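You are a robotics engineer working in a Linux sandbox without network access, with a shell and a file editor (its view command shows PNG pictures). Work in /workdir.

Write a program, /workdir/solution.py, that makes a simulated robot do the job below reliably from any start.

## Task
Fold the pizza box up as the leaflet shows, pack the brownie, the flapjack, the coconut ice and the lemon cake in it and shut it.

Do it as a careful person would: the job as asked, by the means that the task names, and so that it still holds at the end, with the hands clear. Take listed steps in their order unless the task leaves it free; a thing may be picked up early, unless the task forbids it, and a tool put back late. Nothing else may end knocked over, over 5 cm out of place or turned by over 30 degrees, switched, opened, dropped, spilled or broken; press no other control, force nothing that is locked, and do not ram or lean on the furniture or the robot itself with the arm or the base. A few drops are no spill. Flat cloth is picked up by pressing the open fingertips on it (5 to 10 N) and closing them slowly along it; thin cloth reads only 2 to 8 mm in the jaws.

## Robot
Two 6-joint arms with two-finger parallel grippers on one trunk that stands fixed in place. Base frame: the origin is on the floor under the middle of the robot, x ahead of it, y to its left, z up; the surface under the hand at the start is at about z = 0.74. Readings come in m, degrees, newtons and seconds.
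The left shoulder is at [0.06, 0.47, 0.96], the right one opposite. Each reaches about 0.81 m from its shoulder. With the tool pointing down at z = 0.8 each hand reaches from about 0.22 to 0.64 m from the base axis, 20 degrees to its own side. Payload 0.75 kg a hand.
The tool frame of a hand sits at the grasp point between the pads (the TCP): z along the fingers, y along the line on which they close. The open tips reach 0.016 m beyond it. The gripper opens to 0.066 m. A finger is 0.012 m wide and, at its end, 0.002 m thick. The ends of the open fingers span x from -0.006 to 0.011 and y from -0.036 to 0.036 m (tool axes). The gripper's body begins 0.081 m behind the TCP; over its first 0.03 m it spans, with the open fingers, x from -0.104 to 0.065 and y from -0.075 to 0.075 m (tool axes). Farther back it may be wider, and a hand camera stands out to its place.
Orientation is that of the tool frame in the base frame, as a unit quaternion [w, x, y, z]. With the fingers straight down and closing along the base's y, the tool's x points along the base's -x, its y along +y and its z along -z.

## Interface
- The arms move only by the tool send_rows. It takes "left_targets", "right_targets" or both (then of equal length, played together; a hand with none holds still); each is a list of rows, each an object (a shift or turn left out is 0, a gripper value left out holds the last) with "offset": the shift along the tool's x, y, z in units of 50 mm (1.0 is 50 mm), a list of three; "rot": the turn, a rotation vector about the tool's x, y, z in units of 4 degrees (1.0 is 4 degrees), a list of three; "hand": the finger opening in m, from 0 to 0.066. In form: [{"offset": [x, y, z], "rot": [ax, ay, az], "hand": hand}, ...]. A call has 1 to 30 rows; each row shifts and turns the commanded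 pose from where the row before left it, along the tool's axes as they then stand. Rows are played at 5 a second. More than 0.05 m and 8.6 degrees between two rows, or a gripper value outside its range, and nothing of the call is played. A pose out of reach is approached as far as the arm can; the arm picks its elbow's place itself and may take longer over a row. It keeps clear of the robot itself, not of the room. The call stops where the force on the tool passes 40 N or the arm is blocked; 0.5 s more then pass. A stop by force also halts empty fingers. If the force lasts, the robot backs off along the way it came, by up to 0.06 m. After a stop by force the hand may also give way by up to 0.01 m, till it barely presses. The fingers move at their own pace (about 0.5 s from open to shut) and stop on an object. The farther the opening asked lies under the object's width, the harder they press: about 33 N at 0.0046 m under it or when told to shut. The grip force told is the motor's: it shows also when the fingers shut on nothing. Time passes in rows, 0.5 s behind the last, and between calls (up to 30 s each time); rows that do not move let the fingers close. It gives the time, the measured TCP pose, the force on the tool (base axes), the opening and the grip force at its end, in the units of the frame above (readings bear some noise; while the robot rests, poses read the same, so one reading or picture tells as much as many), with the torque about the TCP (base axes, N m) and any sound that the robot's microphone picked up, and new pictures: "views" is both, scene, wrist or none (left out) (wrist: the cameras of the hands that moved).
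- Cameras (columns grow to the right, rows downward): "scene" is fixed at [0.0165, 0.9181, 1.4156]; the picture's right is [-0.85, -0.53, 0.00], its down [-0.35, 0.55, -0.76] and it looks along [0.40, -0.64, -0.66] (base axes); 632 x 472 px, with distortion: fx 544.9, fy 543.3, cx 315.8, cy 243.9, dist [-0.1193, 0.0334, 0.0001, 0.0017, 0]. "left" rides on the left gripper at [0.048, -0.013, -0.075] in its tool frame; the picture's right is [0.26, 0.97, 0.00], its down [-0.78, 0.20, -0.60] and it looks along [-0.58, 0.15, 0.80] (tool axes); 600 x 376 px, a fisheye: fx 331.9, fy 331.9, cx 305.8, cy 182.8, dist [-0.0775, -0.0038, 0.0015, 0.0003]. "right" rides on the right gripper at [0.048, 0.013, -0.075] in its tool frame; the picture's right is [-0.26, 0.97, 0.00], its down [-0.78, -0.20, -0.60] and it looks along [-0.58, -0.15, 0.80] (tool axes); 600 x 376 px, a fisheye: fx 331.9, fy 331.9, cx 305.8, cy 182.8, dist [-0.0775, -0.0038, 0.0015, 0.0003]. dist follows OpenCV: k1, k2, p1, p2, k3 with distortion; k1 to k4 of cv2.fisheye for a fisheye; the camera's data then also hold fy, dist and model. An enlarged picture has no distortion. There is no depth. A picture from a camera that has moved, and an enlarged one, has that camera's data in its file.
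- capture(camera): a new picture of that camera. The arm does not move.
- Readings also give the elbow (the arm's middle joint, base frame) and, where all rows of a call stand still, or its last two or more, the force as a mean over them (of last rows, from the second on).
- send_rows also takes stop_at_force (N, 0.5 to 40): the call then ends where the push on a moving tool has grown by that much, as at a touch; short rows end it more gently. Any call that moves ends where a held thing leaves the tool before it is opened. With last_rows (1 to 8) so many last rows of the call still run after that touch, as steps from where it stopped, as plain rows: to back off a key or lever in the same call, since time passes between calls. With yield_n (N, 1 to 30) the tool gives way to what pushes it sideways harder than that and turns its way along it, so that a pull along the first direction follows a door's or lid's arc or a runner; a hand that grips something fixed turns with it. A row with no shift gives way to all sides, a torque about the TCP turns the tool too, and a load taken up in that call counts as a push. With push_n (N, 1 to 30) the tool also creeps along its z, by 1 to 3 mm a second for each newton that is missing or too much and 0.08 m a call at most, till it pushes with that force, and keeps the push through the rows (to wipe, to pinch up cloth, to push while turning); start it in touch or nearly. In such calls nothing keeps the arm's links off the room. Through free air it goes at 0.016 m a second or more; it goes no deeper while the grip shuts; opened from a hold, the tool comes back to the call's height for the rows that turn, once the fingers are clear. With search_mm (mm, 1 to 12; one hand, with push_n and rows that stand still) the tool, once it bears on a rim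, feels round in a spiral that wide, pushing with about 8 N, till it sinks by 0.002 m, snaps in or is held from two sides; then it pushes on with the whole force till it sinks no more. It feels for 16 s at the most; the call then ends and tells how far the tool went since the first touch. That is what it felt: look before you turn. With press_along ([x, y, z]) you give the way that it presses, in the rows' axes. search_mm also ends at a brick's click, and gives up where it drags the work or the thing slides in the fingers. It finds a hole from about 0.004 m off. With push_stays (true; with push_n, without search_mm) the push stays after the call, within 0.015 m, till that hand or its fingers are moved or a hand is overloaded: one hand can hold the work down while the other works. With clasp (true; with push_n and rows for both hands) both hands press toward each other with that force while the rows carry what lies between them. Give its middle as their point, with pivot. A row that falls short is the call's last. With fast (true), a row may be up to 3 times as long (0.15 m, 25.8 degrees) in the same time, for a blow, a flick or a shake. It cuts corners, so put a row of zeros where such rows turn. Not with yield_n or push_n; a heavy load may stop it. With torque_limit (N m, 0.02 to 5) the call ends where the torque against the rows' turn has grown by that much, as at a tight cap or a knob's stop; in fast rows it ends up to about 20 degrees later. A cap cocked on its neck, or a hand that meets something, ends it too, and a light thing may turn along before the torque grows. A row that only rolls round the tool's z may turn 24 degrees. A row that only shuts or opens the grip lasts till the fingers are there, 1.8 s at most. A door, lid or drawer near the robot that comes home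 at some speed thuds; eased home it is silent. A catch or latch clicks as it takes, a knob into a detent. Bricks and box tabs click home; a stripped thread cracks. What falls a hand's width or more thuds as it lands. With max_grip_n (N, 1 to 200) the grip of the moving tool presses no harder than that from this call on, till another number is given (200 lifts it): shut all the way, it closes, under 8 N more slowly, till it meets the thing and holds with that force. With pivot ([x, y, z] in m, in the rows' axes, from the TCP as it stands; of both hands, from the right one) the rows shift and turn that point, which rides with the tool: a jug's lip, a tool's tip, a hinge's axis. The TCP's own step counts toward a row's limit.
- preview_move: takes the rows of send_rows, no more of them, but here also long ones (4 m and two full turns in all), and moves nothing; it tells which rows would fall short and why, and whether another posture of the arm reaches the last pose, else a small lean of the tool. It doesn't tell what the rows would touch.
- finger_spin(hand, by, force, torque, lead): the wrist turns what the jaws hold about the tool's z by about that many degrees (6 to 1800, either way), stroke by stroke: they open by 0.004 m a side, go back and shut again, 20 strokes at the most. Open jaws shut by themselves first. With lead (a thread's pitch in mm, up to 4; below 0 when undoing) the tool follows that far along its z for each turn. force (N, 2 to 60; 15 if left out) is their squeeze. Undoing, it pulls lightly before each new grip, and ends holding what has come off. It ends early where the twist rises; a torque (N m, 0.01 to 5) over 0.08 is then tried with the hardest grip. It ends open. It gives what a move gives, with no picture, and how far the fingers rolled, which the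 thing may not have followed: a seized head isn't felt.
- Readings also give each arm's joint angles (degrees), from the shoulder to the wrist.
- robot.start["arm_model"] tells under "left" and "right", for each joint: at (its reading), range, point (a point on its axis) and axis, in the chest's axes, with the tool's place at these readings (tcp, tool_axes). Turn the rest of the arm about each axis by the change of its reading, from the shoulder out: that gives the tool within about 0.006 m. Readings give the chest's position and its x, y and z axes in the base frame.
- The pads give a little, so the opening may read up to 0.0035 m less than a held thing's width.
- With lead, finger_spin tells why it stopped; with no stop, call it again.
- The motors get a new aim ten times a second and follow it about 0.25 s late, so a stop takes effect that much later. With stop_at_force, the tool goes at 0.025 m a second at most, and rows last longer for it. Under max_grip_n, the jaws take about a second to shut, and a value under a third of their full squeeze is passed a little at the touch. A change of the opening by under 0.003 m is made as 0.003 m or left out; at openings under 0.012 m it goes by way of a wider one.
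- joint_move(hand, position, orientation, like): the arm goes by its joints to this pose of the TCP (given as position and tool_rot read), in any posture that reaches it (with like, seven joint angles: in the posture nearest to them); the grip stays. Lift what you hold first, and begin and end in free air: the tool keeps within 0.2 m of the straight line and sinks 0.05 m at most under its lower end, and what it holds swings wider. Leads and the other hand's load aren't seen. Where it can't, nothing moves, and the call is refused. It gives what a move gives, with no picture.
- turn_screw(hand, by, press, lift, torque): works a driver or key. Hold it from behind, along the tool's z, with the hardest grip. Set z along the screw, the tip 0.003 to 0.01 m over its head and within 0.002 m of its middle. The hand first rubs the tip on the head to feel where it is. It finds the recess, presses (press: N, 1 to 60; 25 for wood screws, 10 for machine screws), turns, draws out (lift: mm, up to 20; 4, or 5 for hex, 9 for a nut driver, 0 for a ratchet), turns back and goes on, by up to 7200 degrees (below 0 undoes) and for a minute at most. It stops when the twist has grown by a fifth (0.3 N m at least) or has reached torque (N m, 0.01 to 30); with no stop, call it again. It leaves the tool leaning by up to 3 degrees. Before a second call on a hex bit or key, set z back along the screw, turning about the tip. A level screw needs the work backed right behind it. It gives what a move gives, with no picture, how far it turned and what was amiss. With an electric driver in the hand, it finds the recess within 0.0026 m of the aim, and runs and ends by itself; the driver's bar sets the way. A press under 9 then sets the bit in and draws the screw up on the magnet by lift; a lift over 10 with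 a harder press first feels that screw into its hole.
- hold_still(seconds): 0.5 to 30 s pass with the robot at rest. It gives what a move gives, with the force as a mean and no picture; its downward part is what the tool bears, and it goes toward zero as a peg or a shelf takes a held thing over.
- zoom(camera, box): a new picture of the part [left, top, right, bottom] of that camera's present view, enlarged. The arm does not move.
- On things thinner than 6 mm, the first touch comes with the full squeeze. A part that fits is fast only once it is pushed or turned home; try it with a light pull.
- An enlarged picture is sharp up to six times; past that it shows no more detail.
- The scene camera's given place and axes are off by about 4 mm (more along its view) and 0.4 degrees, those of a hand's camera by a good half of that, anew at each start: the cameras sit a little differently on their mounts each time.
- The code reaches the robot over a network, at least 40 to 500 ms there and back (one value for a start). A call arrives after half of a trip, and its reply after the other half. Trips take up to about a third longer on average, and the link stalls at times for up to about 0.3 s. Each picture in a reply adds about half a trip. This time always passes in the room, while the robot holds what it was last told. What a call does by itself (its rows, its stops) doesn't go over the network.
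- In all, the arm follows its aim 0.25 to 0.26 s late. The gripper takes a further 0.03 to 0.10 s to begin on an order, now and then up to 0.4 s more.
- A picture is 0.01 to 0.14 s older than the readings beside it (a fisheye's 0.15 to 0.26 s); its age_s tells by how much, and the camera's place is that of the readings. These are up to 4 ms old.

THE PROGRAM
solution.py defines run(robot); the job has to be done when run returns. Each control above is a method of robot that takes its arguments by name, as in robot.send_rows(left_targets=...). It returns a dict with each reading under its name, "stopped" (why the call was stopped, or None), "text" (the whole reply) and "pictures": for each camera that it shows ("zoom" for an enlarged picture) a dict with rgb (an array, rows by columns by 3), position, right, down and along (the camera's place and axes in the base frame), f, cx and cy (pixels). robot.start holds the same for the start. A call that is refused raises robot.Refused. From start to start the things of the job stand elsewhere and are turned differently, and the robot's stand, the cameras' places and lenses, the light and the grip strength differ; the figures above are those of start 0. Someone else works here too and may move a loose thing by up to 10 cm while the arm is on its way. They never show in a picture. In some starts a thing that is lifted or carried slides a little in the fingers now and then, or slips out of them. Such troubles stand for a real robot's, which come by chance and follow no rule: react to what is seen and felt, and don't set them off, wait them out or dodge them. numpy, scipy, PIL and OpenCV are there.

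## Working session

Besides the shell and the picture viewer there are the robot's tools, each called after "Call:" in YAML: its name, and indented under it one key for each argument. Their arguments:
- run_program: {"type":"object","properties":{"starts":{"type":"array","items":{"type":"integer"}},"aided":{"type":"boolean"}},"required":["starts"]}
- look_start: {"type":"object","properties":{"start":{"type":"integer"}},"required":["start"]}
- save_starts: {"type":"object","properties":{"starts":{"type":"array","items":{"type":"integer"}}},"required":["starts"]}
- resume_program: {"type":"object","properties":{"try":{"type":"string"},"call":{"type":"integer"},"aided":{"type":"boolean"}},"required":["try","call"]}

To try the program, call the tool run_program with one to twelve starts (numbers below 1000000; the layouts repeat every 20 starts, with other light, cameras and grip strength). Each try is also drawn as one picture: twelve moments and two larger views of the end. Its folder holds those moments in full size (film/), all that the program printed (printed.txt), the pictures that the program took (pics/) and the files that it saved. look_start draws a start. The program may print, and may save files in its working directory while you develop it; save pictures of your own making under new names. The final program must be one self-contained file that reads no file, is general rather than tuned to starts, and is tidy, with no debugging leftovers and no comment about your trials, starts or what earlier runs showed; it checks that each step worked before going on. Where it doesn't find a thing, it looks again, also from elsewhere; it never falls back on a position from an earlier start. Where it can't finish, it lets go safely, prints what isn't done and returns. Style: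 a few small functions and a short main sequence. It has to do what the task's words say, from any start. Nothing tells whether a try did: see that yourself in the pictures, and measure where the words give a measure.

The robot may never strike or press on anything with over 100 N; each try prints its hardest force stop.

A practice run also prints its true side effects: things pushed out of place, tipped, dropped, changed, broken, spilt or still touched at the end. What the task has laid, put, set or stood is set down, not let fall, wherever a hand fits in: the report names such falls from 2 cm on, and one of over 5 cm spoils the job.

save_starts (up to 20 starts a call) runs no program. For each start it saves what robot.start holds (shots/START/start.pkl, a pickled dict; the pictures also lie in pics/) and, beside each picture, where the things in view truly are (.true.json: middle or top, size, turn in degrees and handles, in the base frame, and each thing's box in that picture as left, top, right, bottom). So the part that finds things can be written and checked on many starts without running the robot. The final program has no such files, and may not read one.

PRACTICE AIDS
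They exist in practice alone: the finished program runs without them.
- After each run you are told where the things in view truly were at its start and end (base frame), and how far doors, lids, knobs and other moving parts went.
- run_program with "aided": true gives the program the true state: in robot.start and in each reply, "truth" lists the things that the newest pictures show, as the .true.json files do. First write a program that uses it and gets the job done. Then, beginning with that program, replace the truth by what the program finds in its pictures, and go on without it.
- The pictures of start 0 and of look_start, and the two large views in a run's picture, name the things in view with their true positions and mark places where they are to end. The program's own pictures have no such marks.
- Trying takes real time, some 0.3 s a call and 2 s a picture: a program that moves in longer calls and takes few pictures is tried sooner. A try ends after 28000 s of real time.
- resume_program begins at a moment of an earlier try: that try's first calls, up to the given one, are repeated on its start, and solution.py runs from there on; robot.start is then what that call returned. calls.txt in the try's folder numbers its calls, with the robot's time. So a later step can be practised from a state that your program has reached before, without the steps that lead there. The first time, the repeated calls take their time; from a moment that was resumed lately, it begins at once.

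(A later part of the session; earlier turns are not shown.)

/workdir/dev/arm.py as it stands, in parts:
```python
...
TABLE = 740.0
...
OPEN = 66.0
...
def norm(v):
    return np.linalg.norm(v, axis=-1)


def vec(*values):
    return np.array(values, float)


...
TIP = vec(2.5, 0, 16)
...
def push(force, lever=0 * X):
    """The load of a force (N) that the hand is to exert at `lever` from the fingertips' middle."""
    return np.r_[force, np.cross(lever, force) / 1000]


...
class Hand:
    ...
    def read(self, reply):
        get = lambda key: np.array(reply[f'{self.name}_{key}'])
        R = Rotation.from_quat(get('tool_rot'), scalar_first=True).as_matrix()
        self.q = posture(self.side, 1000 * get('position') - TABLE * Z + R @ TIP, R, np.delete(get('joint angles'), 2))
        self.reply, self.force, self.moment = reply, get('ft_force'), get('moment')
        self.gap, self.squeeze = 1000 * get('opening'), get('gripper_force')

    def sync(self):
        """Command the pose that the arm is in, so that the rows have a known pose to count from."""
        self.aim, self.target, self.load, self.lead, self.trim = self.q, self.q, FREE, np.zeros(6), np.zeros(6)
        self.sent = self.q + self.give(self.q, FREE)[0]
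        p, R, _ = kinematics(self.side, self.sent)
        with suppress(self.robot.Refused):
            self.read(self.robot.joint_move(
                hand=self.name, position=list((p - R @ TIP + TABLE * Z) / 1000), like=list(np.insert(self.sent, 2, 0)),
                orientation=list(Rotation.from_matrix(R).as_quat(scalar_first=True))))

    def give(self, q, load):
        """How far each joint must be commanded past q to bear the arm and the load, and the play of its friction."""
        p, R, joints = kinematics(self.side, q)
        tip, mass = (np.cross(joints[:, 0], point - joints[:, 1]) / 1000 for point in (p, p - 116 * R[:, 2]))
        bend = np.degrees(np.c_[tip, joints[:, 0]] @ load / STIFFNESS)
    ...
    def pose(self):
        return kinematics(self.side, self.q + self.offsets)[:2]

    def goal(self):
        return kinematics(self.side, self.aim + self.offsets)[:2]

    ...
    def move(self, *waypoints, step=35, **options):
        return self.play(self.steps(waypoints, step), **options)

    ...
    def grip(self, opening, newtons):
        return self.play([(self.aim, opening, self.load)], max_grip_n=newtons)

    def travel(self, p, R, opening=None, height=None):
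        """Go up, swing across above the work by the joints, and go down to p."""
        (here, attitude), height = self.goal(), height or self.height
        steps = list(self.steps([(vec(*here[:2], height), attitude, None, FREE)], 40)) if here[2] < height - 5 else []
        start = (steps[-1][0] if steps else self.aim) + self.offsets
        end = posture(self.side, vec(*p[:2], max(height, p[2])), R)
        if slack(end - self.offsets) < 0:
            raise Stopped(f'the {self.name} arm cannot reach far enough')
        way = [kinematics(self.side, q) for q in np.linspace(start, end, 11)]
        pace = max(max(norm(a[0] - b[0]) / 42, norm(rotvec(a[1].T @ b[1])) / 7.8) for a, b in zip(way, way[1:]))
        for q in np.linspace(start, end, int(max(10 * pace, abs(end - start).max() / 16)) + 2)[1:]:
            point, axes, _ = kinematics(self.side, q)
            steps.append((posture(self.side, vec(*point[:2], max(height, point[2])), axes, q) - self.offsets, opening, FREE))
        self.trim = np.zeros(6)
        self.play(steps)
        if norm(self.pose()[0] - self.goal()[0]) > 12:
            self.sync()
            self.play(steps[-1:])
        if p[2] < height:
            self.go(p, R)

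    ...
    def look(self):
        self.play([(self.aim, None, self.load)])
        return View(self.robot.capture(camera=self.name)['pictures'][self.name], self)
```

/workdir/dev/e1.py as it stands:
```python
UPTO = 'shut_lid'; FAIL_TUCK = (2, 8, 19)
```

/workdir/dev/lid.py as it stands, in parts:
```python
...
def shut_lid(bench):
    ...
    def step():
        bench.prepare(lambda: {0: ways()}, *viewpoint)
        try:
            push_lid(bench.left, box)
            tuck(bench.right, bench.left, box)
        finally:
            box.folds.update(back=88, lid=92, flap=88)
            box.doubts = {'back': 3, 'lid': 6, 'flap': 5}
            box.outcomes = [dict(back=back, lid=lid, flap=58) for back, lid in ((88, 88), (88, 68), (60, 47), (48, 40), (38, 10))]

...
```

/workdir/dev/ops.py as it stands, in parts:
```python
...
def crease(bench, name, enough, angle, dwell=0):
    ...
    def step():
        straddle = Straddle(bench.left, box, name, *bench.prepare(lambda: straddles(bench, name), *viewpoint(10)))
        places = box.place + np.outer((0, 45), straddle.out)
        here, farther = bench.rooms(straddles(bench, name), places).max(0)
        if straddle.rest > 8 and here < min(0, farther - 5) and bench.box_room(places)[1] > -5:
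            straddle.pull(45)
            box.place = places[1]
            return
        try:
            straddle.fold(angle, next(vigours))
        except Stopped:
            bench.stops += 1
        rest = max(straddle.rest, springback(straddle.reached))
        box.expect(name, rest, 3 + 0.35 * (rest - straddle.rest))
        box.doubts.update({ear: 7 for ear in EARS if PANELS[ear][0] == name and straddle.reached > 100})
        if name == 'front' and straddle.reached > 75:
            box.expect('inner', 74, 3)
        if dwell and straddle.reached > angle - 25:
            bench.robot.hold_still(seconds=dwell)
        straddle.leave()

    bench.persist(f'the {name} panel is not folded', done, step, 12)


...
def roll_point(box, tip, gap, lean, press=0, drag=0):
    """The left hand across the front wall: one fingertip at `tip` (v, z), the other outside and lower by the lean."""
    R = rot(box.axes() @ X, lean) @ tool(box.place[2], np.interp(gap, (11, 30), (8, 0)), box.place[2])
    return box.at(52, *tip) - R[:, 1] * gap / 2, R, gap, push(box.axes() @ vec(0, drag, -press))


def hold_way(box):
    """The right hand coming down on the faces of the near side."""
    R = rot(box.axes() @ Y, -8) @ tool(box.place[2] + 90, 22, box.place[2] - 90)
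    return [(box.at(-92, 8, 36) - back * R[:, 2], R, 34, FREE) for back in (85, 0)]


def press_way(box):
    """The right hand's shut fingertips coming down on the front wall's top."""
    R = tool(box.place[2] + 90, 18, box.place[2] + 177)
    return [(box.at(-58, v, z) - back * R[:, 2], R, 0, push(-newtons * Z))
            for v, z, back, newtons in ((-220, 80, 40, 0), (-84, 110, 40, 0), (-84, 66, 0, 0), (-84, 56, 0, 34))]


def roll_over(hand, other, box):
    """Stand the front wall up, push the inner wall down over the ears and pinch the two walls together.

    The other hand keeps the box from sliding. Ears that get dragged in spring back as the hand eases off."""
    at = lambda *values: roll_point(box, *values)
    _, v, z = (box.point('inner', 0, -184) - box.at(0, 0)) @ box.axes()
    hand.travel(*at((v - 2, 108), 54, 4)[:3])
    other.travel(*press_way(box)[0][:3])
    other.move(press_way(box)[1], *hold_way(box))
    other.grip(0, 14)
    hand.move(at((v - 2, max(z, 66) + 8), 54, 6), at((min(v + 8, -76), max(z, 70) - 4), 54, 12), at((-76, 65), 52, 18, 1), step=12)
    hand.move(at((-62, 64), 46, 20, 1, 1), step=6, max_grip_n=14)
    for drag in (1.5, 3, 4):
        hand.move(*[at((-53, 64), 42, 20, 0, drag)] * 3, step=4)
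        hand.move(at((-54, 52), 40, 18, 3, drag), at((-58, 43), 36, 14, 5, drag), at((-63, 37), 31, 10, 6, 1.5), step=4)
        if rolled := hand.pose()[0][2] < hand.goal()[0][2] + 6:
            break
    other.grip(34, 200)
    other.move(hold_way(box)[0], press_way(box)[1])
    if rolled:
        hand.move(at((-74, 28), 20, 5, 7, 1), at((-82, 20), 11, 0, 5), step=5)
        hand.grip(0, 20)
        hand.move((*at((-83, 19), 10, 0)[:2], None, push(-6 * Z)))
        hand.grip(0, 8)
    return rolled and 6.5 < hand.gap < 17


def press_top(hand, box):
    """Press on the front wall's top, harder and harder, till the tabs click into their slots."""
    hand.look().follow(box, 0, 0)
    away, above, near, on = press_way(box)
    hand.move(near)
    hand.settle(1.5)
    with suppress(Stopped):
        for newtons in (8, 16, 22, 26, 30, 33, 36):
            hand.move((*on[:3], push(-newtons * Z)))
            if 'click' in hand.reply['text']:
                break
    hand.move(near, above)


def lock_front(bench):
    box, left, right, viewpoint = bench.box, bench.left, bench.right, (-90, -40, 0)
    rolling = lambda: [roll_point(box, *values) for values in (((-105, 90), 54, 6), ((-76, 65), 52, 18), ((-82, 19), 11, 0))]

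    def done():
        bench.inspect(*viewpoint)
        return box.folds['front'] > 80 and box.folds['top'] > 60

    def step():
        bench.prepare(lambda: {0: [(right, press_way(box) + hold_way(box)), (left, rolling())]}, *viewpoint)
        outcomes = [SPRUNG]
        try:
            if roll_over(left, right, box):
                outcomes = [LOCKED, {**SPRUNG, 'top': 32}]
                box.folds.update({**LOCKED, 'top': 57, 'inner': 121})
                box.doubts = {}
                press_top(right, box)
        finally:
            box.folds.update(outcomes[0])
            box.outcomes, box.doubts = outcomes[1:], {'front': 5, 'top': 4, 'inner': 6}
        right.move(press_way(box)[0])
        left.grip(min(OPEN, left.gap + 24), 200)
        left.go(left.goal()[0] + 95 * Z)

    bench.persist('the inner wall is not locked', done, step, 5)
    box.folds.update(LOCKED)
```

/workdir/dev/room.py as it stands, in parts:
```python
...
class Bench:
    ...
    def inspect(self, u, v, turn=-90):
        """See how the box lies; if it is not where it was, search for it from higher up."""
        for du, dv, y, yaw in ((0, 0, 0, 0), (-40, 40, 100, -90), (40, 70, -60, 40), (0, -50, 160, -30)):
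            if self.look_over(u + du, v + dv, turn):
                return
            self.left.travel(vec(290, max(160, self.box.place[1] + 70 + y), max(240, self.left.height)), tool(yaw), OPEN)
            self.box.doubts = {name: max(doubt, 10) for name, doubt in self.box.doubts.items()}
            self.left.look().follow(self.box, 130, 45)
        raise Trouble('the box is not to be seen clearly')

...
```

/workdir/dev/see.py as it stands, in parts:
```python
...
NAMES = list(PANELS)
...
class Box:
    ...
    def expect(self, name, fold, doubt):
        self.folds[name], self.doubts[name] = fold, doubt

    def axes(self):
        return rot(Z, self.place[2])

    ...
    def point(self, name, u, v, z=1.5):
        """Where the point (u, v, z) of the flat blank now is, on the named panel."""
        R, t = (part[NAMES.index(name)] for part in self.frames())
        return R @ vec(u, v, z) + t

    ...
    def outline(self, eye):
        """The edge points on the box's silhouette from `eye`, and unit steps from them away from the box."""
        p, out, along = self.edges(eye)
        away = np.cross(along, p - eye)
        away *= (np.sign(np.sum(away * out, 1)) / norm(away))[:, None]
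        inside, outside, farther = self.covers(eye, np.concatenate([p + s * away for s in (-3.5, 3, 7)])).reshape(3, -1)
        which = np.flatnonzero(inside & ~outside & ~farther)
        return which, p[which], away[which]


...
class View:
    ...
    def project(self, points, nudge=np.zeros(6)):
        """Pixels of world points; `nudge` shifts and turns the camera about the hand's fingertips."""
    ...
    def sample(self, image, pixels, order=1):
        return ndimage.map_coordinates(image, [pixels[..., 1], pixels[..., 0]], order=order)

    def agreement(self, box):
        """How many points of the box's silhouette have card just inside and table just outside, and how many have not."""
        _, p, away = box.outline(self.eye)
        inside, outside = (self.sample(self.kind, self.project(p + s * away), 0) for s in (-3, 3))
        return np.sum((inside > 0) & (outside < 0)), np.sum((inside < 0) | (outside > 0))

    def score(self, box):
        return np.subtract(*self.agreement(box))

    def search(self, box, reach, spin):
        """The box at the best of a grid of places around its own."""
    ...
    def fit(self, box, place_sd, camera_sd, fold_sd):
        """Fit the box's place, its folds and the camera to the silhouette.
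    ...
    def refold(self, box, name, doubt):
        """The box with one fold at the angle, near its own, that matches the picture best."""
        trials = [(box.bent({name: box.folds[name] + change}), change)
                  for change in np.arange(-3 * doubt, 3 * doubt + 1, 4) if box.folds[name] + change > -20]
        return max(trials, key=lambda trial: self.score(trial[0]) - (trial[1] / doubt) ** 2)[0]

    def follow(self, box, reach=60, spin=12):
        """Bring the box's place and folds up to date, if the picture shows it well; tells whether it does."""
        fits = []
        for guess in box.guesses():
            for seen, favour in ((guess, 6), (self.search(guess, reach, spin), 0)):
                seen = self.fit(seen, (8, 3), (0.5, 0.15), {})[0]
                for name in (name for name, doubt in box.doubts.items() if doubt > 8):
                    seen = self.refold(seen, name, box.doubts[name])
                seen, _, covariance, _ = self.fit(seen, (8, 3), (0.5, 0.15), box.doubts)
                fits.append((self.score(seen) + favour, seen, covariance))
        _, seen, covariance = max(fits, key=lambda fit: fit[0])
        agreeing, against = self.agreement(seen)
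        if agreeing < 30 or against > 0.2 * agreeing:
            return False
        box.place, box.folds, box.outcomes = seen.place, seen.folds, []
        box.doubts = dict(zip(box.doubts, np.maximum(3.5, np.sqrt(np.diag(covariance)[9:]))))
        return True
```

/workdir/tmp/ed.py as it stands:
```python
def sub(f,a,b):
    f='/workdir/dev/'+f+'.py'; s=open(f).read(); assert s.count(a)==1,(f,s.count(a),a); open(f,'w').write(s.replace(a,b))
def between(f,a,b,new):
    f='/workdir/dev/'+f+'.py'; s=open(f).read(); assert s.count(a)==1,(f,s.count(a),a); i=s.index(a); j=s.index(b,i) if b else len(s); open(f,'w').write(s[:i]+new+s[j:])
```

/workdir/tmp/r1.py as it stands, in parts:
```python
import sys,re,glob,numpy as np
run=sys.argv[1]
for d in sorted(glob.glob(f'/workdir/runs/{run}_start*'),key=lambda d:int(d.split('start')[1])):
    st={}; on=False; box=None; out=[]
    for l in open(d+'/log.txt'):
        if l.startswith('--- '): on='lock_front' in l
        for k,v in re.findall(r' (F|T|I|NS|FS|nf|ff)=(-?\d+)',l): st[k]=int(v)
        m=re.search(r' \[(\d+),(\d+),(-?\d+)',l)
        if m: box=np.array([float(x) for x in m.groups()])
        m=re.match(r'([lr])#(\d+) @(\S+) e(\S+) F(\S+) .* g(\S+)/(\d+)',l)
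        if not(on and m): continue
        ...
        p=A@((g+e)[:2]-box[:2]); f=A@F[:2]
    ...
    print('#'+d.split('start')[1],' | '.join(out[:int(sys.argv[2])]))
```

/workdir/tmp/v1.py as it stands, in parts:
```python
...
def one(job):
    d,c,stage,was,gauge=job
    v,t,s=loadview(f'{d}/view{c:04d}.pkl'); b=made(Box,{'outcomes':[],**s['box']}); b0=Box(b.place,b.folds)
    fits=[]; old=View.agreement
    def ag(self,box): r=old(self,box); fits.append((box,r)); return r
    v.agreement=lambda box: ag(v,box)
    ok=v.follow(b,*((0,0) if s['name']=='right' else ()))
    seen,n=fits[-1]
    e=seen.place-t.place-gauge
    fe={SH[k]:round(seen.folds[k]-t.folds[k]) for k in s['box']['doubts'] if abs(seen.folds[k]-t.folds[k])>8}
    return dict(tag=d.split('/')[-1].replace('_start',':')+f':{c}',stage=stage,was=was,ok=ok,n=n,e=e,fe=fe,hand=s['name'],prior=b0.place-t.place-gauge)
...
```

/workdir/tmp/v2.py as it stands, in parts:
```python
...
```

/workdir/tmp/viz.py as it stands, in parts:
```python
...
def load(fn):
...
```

View /workdir/tmp/a.png

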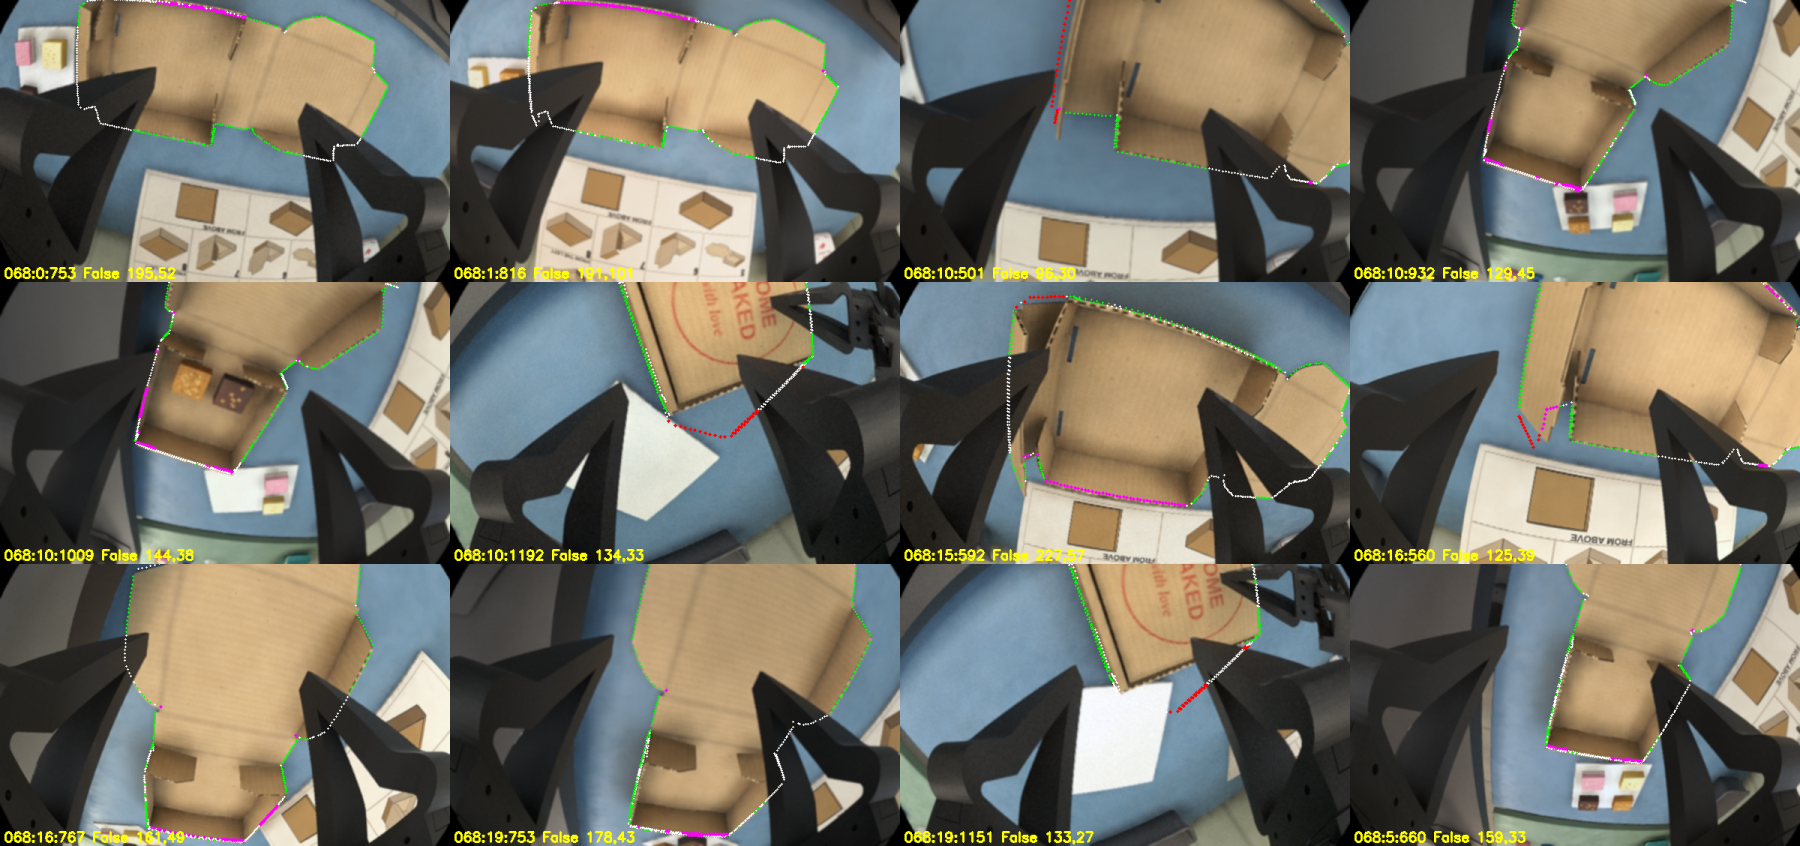

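```bash
cd /workdir/tmp; cat > e.py <<'E'
from ed import *
f='../dev/see.py'
sub(f,"""for s in (-3.5, 3, 7)])).reshape(3, -1)
        which = np.flatnonzero(inside & ~outside & ~farther)
""","""for s in (-3.5, 1.2, 7)])).reshape(3, -1)
        which = np.flatnonzero(inside & ~outside & ~farther)
        which = which[np.unique(np.round(90 * (p[which] - eye) / norm(p[which] - eye)[:, None]), True, axis=0)[1]]
""")
sub(f,"""        inside, outside = (self.sample(self.kind, self.project(p + s * away), 0) for s in (-3, 3))
        return np.sum((inside > 0) & (outside < 0)), np.sum((inside < 0) | (outside > 0))
""","""        blur = norm(p - self.eye)[:, None] / 160
        deep, inside, outside, beyond = (self.sample(self.kind, self.project(p + (s + np.sign(s) * blur) * away), 0)
                                         for s in (-3, -1.5, 1.5, 3))
        return np.sum((inside > 0) & (outside < 0)), np.sum((deep < 0) & (inside < 0) | (outside > 0) & (beyond > 0))
""")
E
cat ed.py | head -20; python3 e.py; cd ..; export OMP_NUM_THREADS=1 OPENBLAS_NUM_THREADS=1; cp tmp/v1.pkl tmp/v1_old.pkl; time python3 tmp/v1.py 068 "not was or i%3==0"; python3 tmp/v2.py 0
```

```text
def sub(f,a,b):
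    f='/workdir/dev/'+f+'.py'; s=open(f).read(); assert s.count(a)==1,(f,s.count(a),a); open(f,'w').write(s.replace(a,b))
def between(f,a,b,new):
    f='/workdir/dev/'+f+'.py'; s=open(f).read(); assert s.count(a)==1,(f,s.count(a),a); i=s.index(a); j=s.index(b,i) if b else len(s); open(f,'w').write(s[:i]+new+s[j:])
fold_sides 57 ok 55 rejected good 2 accepted bad 0 rms [0.8 1.6 0.4]
fold_ears 49 ok 48 rejected good 1 accepted bad 0 rms [1.2 1.5 0.5]
fold_front 67 ok 57 rejected good 8 accepted bad 1 rms [1.2 1.5 0.4]
lock_front 32 ok 28 rejected good 3 accepted bad 0 rms [1.6 1.9 0.5]
fold_lid 119 ok 76 rejected good 43 accepted bad 0 rms [1.4 1.4 0.5]
raise_lid 12 ok 4 rejected good 8 accepted bad 0 rms [0.6 2.  0.6]
pack 22 ok 6 rejected good 16 accepted bad 0 rms [1.1 1.  0.4]
shut_lid 15 ok 7 rejected good 8 accepted bad 0 rms [1.7 0.9 0.4]Traceback (most recent call last):
  File "/workdir/tmp/e.py", line 3, in <module>
    sub(f,"""for s in (-3.5, 3, 7)])).reshape(3, -1)
    ~~~^^^^^^^^^^^^^^^^^^^^^^^^^^^^^^^^^^^^^^^^^^^^^
            which = np.flatnonzero(inside & ~outside & ~farther)
            ^^^^^^^^^^^^^^^^^^^^^^^^^^^^^^^^^^^^^^^^^^^^^^^^^^^^
    ...<2 lines>...
            which = which[np.unique(np.round(90 * (p[which] - eye) / norm(p[which] - eye)[:, None]), True, axis=0)[1]]
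            ^^^^^^^^^^^^^^^^^^^^^^^^^^^^^^^^^^^^^^^^^^^^^^^^^^^^^^^^^^^^^^^^^^^^^^^^^^^^^^^^^^^^^^^^^^^^^^^^^^^^^^^^^^
    """)
    ^^^^
  File "/workdir/tmp/ed.py", line 2, in sub
    f='/workdir/dev/'+f+'.py'; s=open(f).read(); assert s.count(a)==1,(f,s.count(a),a); open(f,'w').write(s.replace(a,b))
                                 ~~~~^^^
FileNotFoundError: [Errno 2] No such file or directory: '/workdir/dev/../dev/see.py.py'

real	1m44.873s
user	3m25.546s
sys	0m0.405s
```

View /workdir/tmp/a.png

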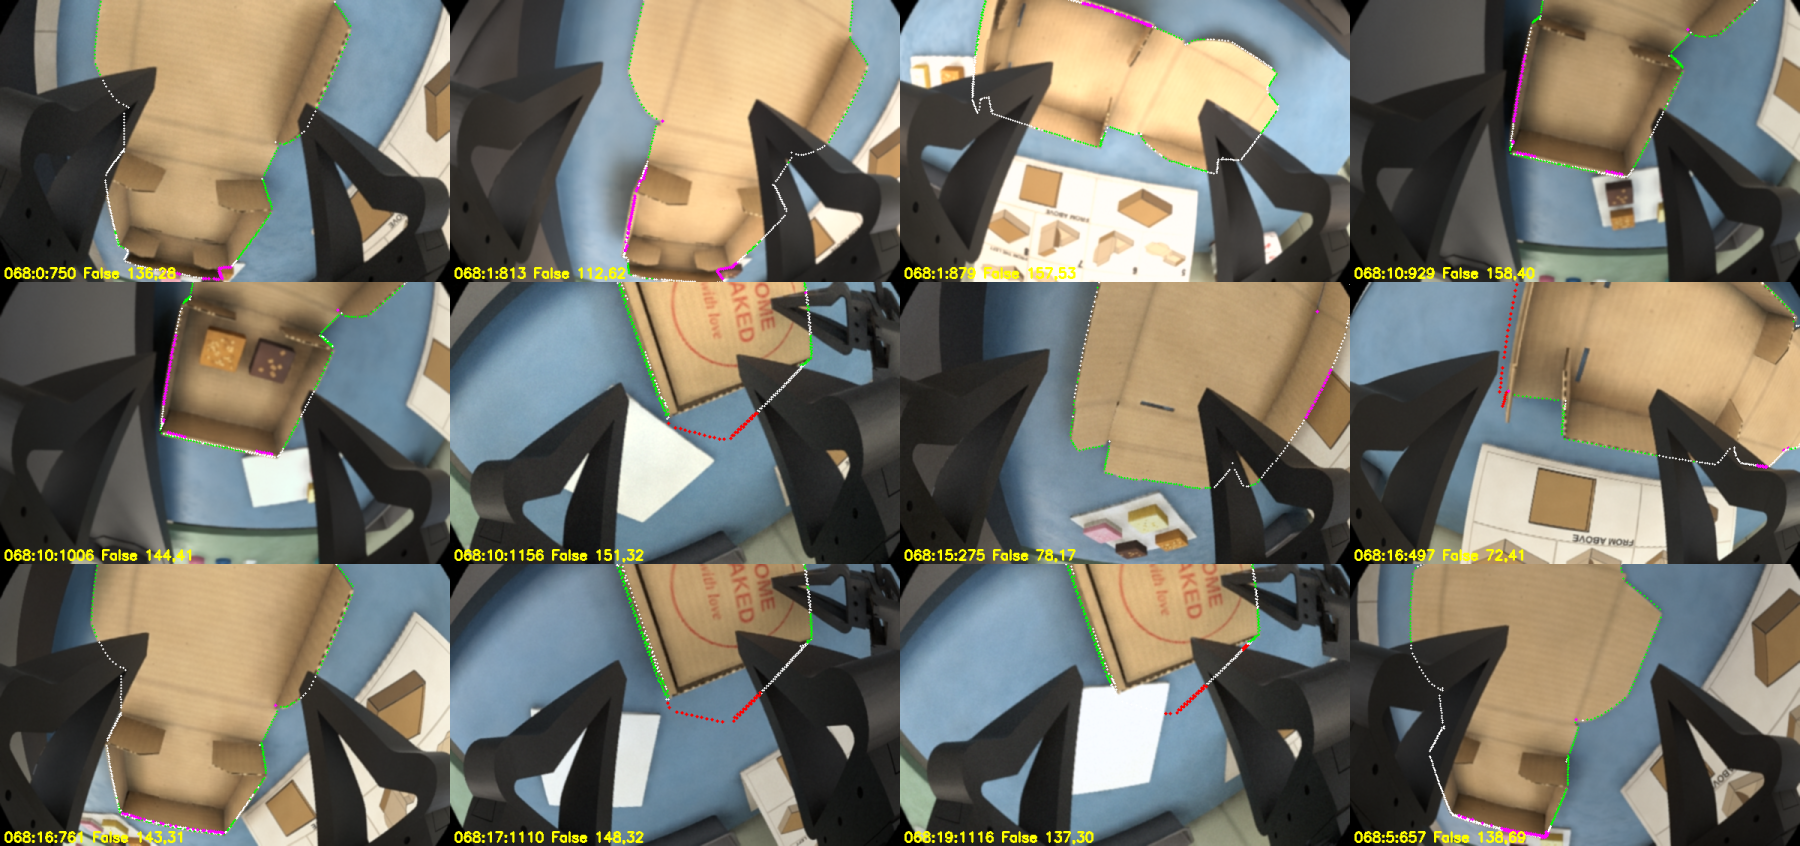

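```bash
cd /workdir/tmp; sed -i "s#^f='../dev/see.py'#f='see'#" e.py; python3 e.py && cd .. && export OMP_NUM_THREADS=1 OPENBLAS_NUM_THREADS=1 && python3 tmp/v1.py 068 "not was or i%3==0" && python3 -c "
import pickle,numpy as np
R=pickle.load(open('tmp/v1.pkl','rb'))
print([(r['tag'],tuple(map(int,r['n'])),r['fe']) for r in R if not r['ok']])
print(np.percentile([r['n'][0] for r in R if r['ok']],[0,2,10,50]),np.percentile([r['n'][1]/r['n'][0] for r in R if r['ok']],[50,90,97,100]))
print([(r['tag'][4:],r['fe']) for r in R if r['ok'] and r['fe']])
"
```

```text
fold_sides 57 ok 55 rejected good 2 accepted bad 0 rms [0.8 1.6 0.4]
fold_ears 49 ok 48 rejected good 1 accepted bad 0 rms [1.2 1.3 0.5]
fold_front 67 ok 62 rejected good 4 accepted bad 1 rms [1.2 2.2 0.5]
lock_front 32 ok 30 rejected good 1 accepted bad 1 rms [1.6 1.7 0.5]
fold_lid 119 ok 118 rejected good 1 accepted bad 0 rms [1.3 1.2 0.4]
raise_lid 12 ok 12 rejected good 0 accepted bad 0 rms [0.9 1.7 0.5]
pack 22 ok 21 rejected good 1 accepted bad 0 rms [0.8 2.  0.5]
shut_lid 15 ok 7 rejected good 8 accepted bad 0 rms [1.5 0.6 0.4]
[('068:1:604', (137, 46), {}), ('068:10:958', (103, 22), {}), ('068:10:1121', (94, 31), {'lid': -23, 'fl': -23}), ('068:10:1156', (97, 26), {'lid': -24, 'fl': -23}), ('068:10:1192', (45, 28), {'lid': -25, 'fl': -22}), ('068:15:275', (75, 17), {}), ('068:16:242', (80, 17), {}), ('068:16:341', (61, 16), {}), ('068:16:497', (75, 34), {}), ('068:16:560', (98, 31), {'I': -13}), ('068:17:1041', (87, 30), {'lid': -23, 'fl': -23}), ('068:17:1075', (88, 33), {'lid': -24, 'fl': -23}), ('068:17:1110', (90, 33), {'lid': -24, 'fl': -23}), ('068:19:1116', (92, 19), {'lid': -23, 'fl': -21}), ('068:19:1151', (85, 21), {'lid': -22, 'fl': -20}), ('068:7:506', (86, 31), {}), ('068:7:512', (104, 23), {}),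 ('068:7:521', (121, 72), {}), ('068:7:786', (78, 20), {'nw': 21}), ('068:8:483', (84, 24), {'I': -9})]
[ 51.    67.04  82.   122.  ] [0.         0.07973034 0.15066419 0.2       ]
[('0:516', {'I': -19}), ('10:1185', {'fl': -23}), ('13:516', {'F': 11, 'I': -10}), ('13:832', {'nw': -14}), ('16:294', {'nb': -10}), ('17:1068', {'fl': -26}), ('17:1137', {'fl': -25}), ('19:1179', {'fl': -23}), ('5:546', {'F': 14}), ('7:783', {'nw': 17}), ('7:789', {'nw': 25})]
```

```bash
cd /workdir; python3 tmp/v2.py 068:1:604 068:10:958 068:16:242 068:16:341 068:16:497 068:7:506 068:7:521 068:7:786 068:7:789 068:13:832 068:5:546 068:13:516; grep -E "seen|UNSEEN|^--|reached" runs/068_start7/log.txt | sed -n '/-- front/,/lock_front/p' | cut -c1-140
```

```text
-- front
  seen 419 [343,182,4] e6,-3,0 n116,6 T=1 I=82 NS=81 nf=80 nb=97(-11) FS=86 ff=80 fb=98
  reached 33 from 0
  seen 447 [342,186,4] e6,-2,0 n121,4 F=9(+4) T=2 I=82 NS=81 nf=80 nb=97(-11) FS=86 ff=80 fb=98
  seen 450 [342,186,4] e6,-3,0 n119,5 F=9 T=2 I=82 NS=81 nf=80 nb=97(-11) FS=86 ff=80 fb=98
  reached 43 from 10
  seen 466 [342,186,4] e8,-1,0 n110,2 F=16 T=2 I=82 NS=81 nf=80 nb=97(-11) FS=85 ff=80 fb=98
  seen 469 [342,186,4] e6,-3,0 n157,25 F=16 T=2 I=82 NS=81 nf=80 nb=97(-11) FS=85 ff=80 fb=98
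  reached 67 from 17
  seen 488 [342,188,4] e5,-4,0 n133,10 F=32 T=2 I=83 NS=79 nf=80 nb=97(-11) FS=82 ff=80 fb=98
  reached 96 from 35
  UNSEEN 506 [343,187,4] e4,-3,0 n23,127 F=54(-5) T=2 I=74 NS=75(+5) nf=80 nb=97(-11) FS=80(+5) ff=80 fb=97
  seen 509 [343,187,4] e11,-2,1 n169,6 F=54 T=2 I=74(+4) NS=75(+5) nf=80 nb=97(-11) FS=80(+5) ff=80 fb=97
  UNSEEN 512 [343,187,4] e11,-2,1 n103,30 F=54 T=2 I=74(+4) NS=75(+5) nf=80 nb=97(-11) FS=80(+5) ff=80 fb=97
  UNSEEN 515 [343,187,4] e11,-2,1 n75,110 F=54 T=2 I=74(+4) NS=75(+5) nf=80 nb=97(-11) FS=80(+5) ff=80 fb=97
  seen 518 [343,187,4] e11,-2,1 n122,1 F=54 T=2 I=74(+25) NS=75(+5) nf=80 nb=97(-11) FS=80(+5) ff=80 fb=97
--- lock_front
```

View /workdir/tmp/a.png

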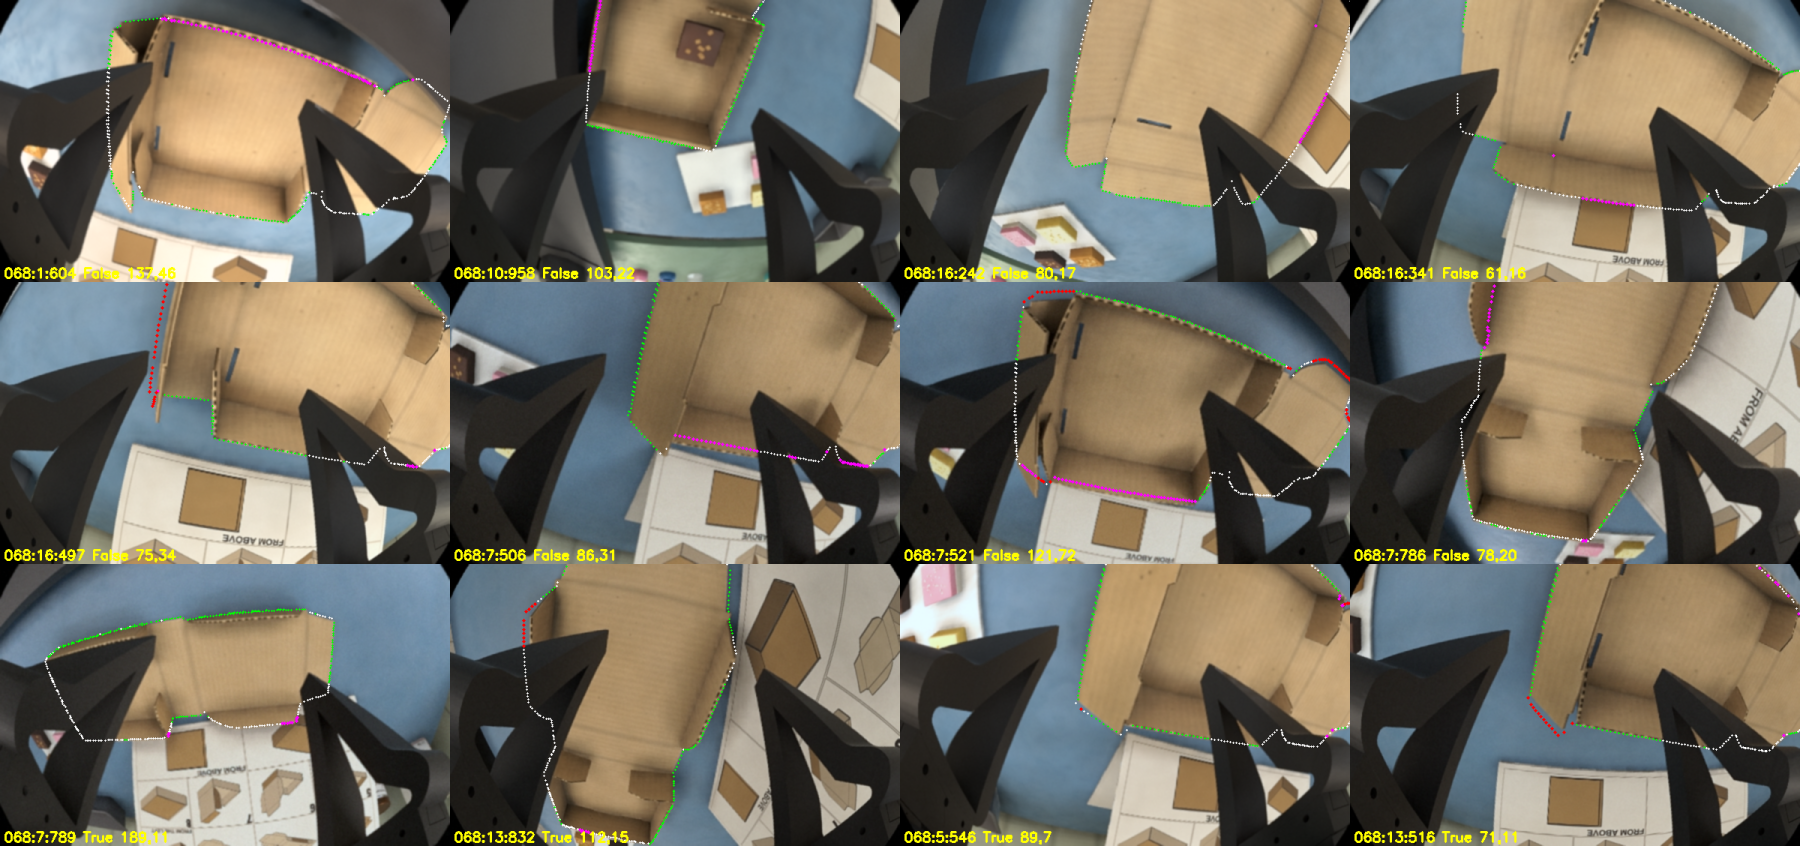

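```bash
cd /workdir/tmp; cat > e.py <<'E'
from ed import *
between('see','    def follow(self','return True\n','''    def match(self, guess, doubts):
        """The box near `guess` that fits the picture best, and how unsure its folds then are."""
        seen = self.fit(guess, (8, 3), (0.5, 0.15), {})[0]
        for name in (name for name, doubt in doubts.items() if doubt > 8):
            seen = self.refold(seen, name, doubts[name])
        seen, _, covariance, _ = self.fit(seen, (8, 3), (0.5, 0.15), doubts)
        return seen, dict(zip(doubts, np.sqrt(np.diag(covariance)[9:])))

    def follow(self, box, reach=60, spin=12):
        """Bring the box's place and folds up to date, if the picture shows it well; tells whether it does."""
        guesses = [(guess, 5) for guess in box.guesses()]
        found = [self.search(guess, reach, spin) for guess, _ in guesses]
        guesses += [(guess, 0) for guess in found if norm((guess.place - box.place) * (1, 1, 3)) > 11]
        for least_doubt, tolerance in ((2, 0.12), (9, 0.3)):
            doubts = {name: max(least_doubt, box.doubts.get(name, 0)) for name in NAMES if box.folds[name] > 5 or name in box.doubts}
            fits = [(*self.match(guess, doubts), favour) for guess, favour in guesses]
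            seen, doubts, _ = max(fits, key=lambda fit: self.score(fit[0]) + fit[2])
            agreeing, against = self.agreement(seen)
            if agreeing >= 30 and against <= tolerance * agreeing:
                box.place, box.folds, box.outcomes = seen.place, seen.folds, []
                box.doubts = {name: max(3.5, doubts[name]) for name in box.doubts}
                return True
        return False
''')
sub('see','        return False\nreturn True\n','        return False\n')
sub('room',"            self.box.doubts = {name: max(doubt, 10) for name, doubt in self.box.doubts.items()}\n","")
E
python3 e.py; cd ..; tail -5 dev/see.py; sed -i "s/for k in s\['box'\]\['doubts'\] if abs(seen.folds\[k\]-t.folds\[k\])>8/for k in NAMES if abs(seen.folds[k]-t.folds[k])>8 and (k in s['box']['doubts'] or abs(seen.folds[k]-b0.folds[k])>3)/" tmp/v1.py; cat > tmp/v3.py <<'E'
import pickle,numpy as np
R=pickle.load(open('/workdir/tmp/v1.pkl','rb'))
print([(r['tag'][4:],tuple(map(int,r['n'])),r['fe']) for r in R if not r['ok']])
print(np.percentile([r['n'][0] for r in R if r['ok']],[0,2,10,50]),np.percentile([r['n'][1]/r['n'][0] for r in R if r['ok']],[50,90,97,100]))
print([(r['tag'][4:],r['fe']) for r in R if r['ok'] and r['fe']])
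print([(r['tag'][4:],r['e'].round()) for r in R if r['ok'] and np.hypot(*r['e'][:2])>6])
E
export OMP_NUM_THREADS=1 OPENBLAS_NUM_THREADS=1; time python3 tmp/v1.py 068 "not was or i%3==0"; python3 tmp/v3.py
```

```text
                box.doubts = {name: max(3.5, doubts[name]) for name in box.doubts}
                return True
        return False


fold_sides 57 ok 57 rejected good 0 accepted bad 0 rms [0.8 1.6 0.4]
fold_ears 49 ok 49 rejected good 0 accepted bad 0 rms [1.2 1.4 0.4]
fold_front 67 ok 67 rejected good 0 accepted bad 0 rms [1.3 1.2 0.4]
lock_front 32 ok 32 rejected good 0 accepted bad 1 rms [2.1 1.2 0.4]
fold_lid 119 ok 119 rejected good 0 accepted bad 0 rms [1.3 0.9 0.4]
raise_lid 12 ok 12 rejected good 0 accepted bad 0 rms [0.8 1.8 0.4]
pack 22 ok 22 rejected good 0 accepted bad 0 rms [0.7 1.2 0.7]
shut_lid 15 ok 15 rejected good 0 accepted bad 0 rms [2.1 2.5 0.3]
[]
[ 50.  67.  81. 128.] [0.         0.05919799 0.09730475 0.25      ]
[('0:750', {'F': -10}), ('1:816', {'I': 10}), ('1:836', {'F': -9}), ('10:1121', {'I': 9, 'B': -25, 'lid': -41, 'fl': -22}), ('10:1149', {'fl': -24}), ('10:1156', {'B': -25, 'lid': -41, 'fl': -22}), ('10:1185', {'fl': -24}), ('10:1192', {'B': -25, 'lid': -41, 'fl': -22}), ('13:516', {'I': -10}), ('15:275', {'FS': -10}), ('16:294', {'nb': -10}), ('17:1041', {'F': -9, 'T': 18, 'B': -21, 'lid': -37, 'fl': -22}), ('17:1068', {'fl': -26}), ('17:1075', {'F': -10, 'T': 8, 'B': -21, 'lid': -37, 'fl': -22, 'nf': -9, 'ff': -11}), ('17:1110', {'B': -21, 'lid': -37, 'fl': -21}), ('17:1137', {'fl': -25}), ('19:1116', {'F': -9, 'T': 14, 'fl': -14}), ('19:1151', {'T': 10, 'lid': -15, 'fl': -14}), ('19:1179', {'fl': -23}), ('7:783', {'nw': 15}), ('7:789', {'nw': 24}), ('8:888', {'fl': 8})]
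[('17:1041', array([ 3.,  6., -0.])), ('17:1075', array([2., 6., 0.])), ('7:521', array([-8., -1., -0.]))]
real	1m21.293s
user	2m39.623s
sys	0m0.342s
```

```bash
cd /workdir; sed "s/; b0=Box(b.place,b.folds)/; rng=np.random.default_rng(c); a=rng.uniform(0,360); b.place=b.place+vec(cos(a),sin(a),0)*rng.uniform(60,110)+Z*rng.uniform(-20,20); b0=Box(b.place,b.folds)/; s#tmp/v1.pkl#tmp/v4.pkl#" tmp/v1.py > tmp/v4.py; export OMP_NUM_THREADS=1 OPENBLAS_NUM_THREADS=1; time python3 tmp/v4.py 068 "i%6==0"; python3 -c "
import pickle,numpy as np
R=pickle.load(open('/workdir/tmp/v4.pkl','rb'))
print([(r['tag'][4:],tuple(map(int,r['n'])),r['e'].round().tolist()) for r in R if r['ok'] and np.hypot(*r['e'][:2])>7])"
```

```text
fold_sides 20 ok 15 rejected good 0 accepted bad 0 rms [0.7 1.9 0.4]
fold_ears 25 ok 17 rejected good 0 accepted bad 0 rms [1.  1.1 0.4]
fold_front 27 ok 16 rejected good 0 accepted bad 0 rms [1.4 1.3 0.3]
fold_lid 51 ok 42 rejected good 0 accepted bad 0 rms [1.4 0.8 0.4]
lock_front 13 ok 9 rejected good 0 accepted bad 1 rms [7.1 8.8 0.4]
pack 4 ok 3 rejected good 0 accepted bad 0 rms [0.9 0.8 0.5]
shut_lid 5 ok 3 rejected good 0 accepted bad 0 rms [1.4 1.1 0.3]
raise_lid 4 ok 4 rejected good 0 accepted bad 0 rms [0.8 2.1 0.5]
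[('13:642', (172, 9), [-21.0, 26.0, -0.0])]
real	1m28.205s
user	2m49.063s
sys	0m0.203s
```

```bash
cd /workdir/tmp; cat > e.py <<'E'
from ed import *
between('ops','def roll_over','def press_top','''def roll_over(hand, other, box):
    """Stand the front wall up and push the inner wall down over the ears; tells whether it went down.

    The other hand keeps the box from sliding, but gives way a little under the push."""
    at = lambda *values: roll_point(box, *values)
    _, v, z = (box.point('inner', 0, -184) - box.at(0, 0)) @ box.axes()
    hand.travel(*at((v - 2, 108), 54, 4)[:3])
    other.travel(*press_way(box)[0][:3])
    other.move(press_way(box)[1], *hold_way(box))
    other.grip(0, 14)
    hand.move(at((v - 2, max(z, 66) + 8), 54, 6), at((min(v + 8, -76), max(z, 70) - 4), 54, 12), at((-76, 66), 52, 18, 1), step=12)
    hand.move(at((-62, 66), 46, 21, 1, 1), step=6, max_grip_n=14)
    for given in (10, 4, 4):
        box.place = box.place + box.axes() @ vec(0, given, 0)
        hand.move(*[at((-53, 65), 42, 21, 0, 3)] * 3, step=4)
        hand.move(at((-54, 52), 40, 18, 3, 3), at((-58, 43), 36, 14, 5, 3), at((-63, 37), 31, 10, 6, 1.5), step=4)
        if rolled := hand.pose()[0][2] < hand.goal()[0][2] + 7:
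            break
    other.grip(34, 200)
    other.move(hold_way(box)[0])
    return rolled


def pinch_walls(hand, box):
    """Squeeze the inner wall against the front wall, easing off between squeezes to let the fingers slide down."""
    hand.move(roll_point(box, (-74, 28), 20, 5, 7, 1), roll_point(box, (-82, 20), 11, 0, 5), step=5)
    for _ in range(3):
        hand.grip(0, 20)
        hand.move((*roll_point(box, (-83, 19), 10, 0)[:2], None, push(-6 * Z)))
        hand.grip(0, 8)
        if hand.gap < 15:
            break
    return 6.5 < hand.gap < 18


''')
between('ops','def press_top','    hand.move(near)\n','''def press_top(hand, box):
    """Press on the front wall's top, harder and harder, till the tabs click into their slots."""
    hand.move(press_way(box)[1])
    hand.look().follow(box, 0, 0)
    away, above, near, on = press_way(box)
''')
sub('ops',"    hand.move(near, above)\n","    hand.move(near, above, away)\n")
sub('ops',"            if roll_over(left, right, box):","            if roll_over(left, right, box) and pinch_walls(left, box):")
sub('ops',"""        right.move(press_way(box)[0])
        left.grip(min(OPEN, left.gap + 24), 200)
""","""        left.grip(OPEN, 200)
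""")
sub('ops',"((-76, 65), 52, 18), ((-82, 19), 11, 0))]","((-43, 65), 42, 21), ((-72, 19), 11, 0))]")
sub('lid',"""[dict(back=back, lid=lid, flap=58) for back, lid in ((88, 88), (88, 68), (60, 47), (48, 40), (38, 10))]""",
"""[dict(back=back, lid=lid, flap=flap)
                            for back, lid, flap in ((88, 80, 30), (88, 68, 58), (60, 47, 58), (48, 40, 58), (38, 10, 58))]""")
sub('arm',"""        with suppress(self.robot.Refused):
            self.read(self.robot.joint_move(
                hand=self.name, position=list((p - R @ TIP + TABLE * Z) / 1000), like=list(np.insert(self.sent, 2, 0)),
                orientation=list(Rotation.from_matrix(R).as_quat(scalar_first=True))))
""","""        try:
            self.read(self.robot.joint_move(
                hand=self.name, position=list((p - R @ TIP + TABLE * Z) / 1000), like=list(np.insert(self.sent, 2, 0)),
                orientation=list(Rotation.from_matrix(R).as_quat(scalar_first=True))))
            self.synced = True
        except self.robot.Refused:
            self.sent, self.synced = self.q, False
""")
sub('arm',"        if norm(self.pose()[0] - self.goal()[0]) > 12:","        if not self.synced or norm(self.pose()[0] - self.goal()[0]) > 12:")
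E
python3 e.py; cd ..; S=fold_front E=lock_front ./sum.sh | cut -c1-420
```

```text
#0
 front: | r37 I=10 r45 > [362,197,0] r49 I=24 r113 I=59 r163 I=93 | r40 F=16(-4) r61 r83 F=31(+5) I=93(-19) STOPslip r87 F=47 I=76 @536 TROUBLE Trouble('the inner wall is not locked')
#1
 front: | > [320,221,2] r37 I=9 r50 STOPslip I=28 r131 I=83 | r33 F=9 r44 F=16 r51 r62 r67 r68 r85 F=32(+5) r95 F=54 I=76(+6) @601 TROUBLE Trouble('the inner wall is not locked')
#2
 front: | > [347,205,0] r37 I=10 r43 I=20 r88 I=33 r140 I=85 | r33 F=11 r45 F=19 r71 r95 F=54 I=74(+6) @510 TROUBLE Trouble('the box is not to be seen clearly')
#5
 front: | r37 I=8 STOPslip STOPslip r51 I=22 r70 r145 I=88 | r33 F=9 r46 r52 F=18 r63 r96 e-1,-8,0 F=54(+8) I=81 @546 TROUBLE Trouble('the box is not to be seen clearly')
#7
 front: | r37 I=8 r60 I=28 r130 I=82 | r33 F=9(+4) r43 F=16 r67 F=32 r96 UNSEEN506(23,127) F=54(-5) I=74 UNSEEN512(103,30) UNSEEN515(75,110) I=74(+25) @518 TROUBLE Trouble('the box is not to be seen clearly')
#8
 front: | r37 I=11 r59 I=28 r136 I=83 | r33 F=12 r46 F=20 r63 r96 F=51 @483 TROUBLE Trouble('the inner wall is not locked')
#10
 front: | r37 I=9 r44 r47 I=16 r68 STOPslip I=33(-4) STOPslip r125 I=83 | r49 F=18 UNSEEN501(119,5) r53 F=26 r94 F=52 I=75 @542 TROUBLE Trouble('the lid is not shut')
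#13
 front: | r37 I=10 r45 I=20 r79 I=30 r137 I=84 | r33 F=12 r48 r66 F=26 r92 UNSEEN516(32,107) F=43(+4) I=85(-11) r94 F=54 I=71(+7) @539 TROUBLE Trouble('the box is not to be seen clearly')
#15
 front: | r37 I=10 r57 I=26 r96 I=43 r147 I=91 | r33 F=13(-4) r63 F=22(+4) r80 F=31(+5) I=91(-17) r92 F=49 I=76 @589 TROUBLE Trouble('the inner wall is not locked')
#16
 front: | r37 I=9 UNSEEN409(91,26) r62 I=31 r149 I=87 | UNSEEN459(111,19) r40 F=14(-12) UNSEEN497(65,53) r48 r47 F=21 r75 UNSEEN560(32,76) F=37 I=87(-13) F=37(+15) r91 UNSEEN583(34,127) F=52(-6) I=75 @589 TROUBLE Trouble('the box is not to be seen clearly')
#17
 front: | r37 I=10 r58 I=24 r112 I=57 r161 I=93 | r33 F=12 r49 r73 F=26 r91 F=50(+6) I=83(-5) @528 TROUBLE Trouble('the lid is not shut')
#19
 front: | > [337,188,0] r18 r37 I=9 r61 I=26 r130 I=82 | r33 F=9 r41 F=16 r67 F=27 STOPslip r84 F=52(+5) @543 TROUBLE Trouble('the lid is not shut')
```

```bash
cd /workdir/tmp; cat > e.py <<'E'
from ed import *
sub('ops',"""straddle.reached > 75:
            box.expect('inner', 74, 3)""","""straddle.reached > 84:
            box.expect('inner', 77, 5)""")
sub('ops',"done, step, 12)","done, step, 16)")
E
python3 e.py; cd ..; echo "UPTO = 'shut_lid'; FAIL_TUCK = ()" > dev/e1.py; ./mk.sh dbg e1; cp -r dev /tmp/dev_v9
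```

```text
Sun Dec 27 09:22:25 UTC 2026
```

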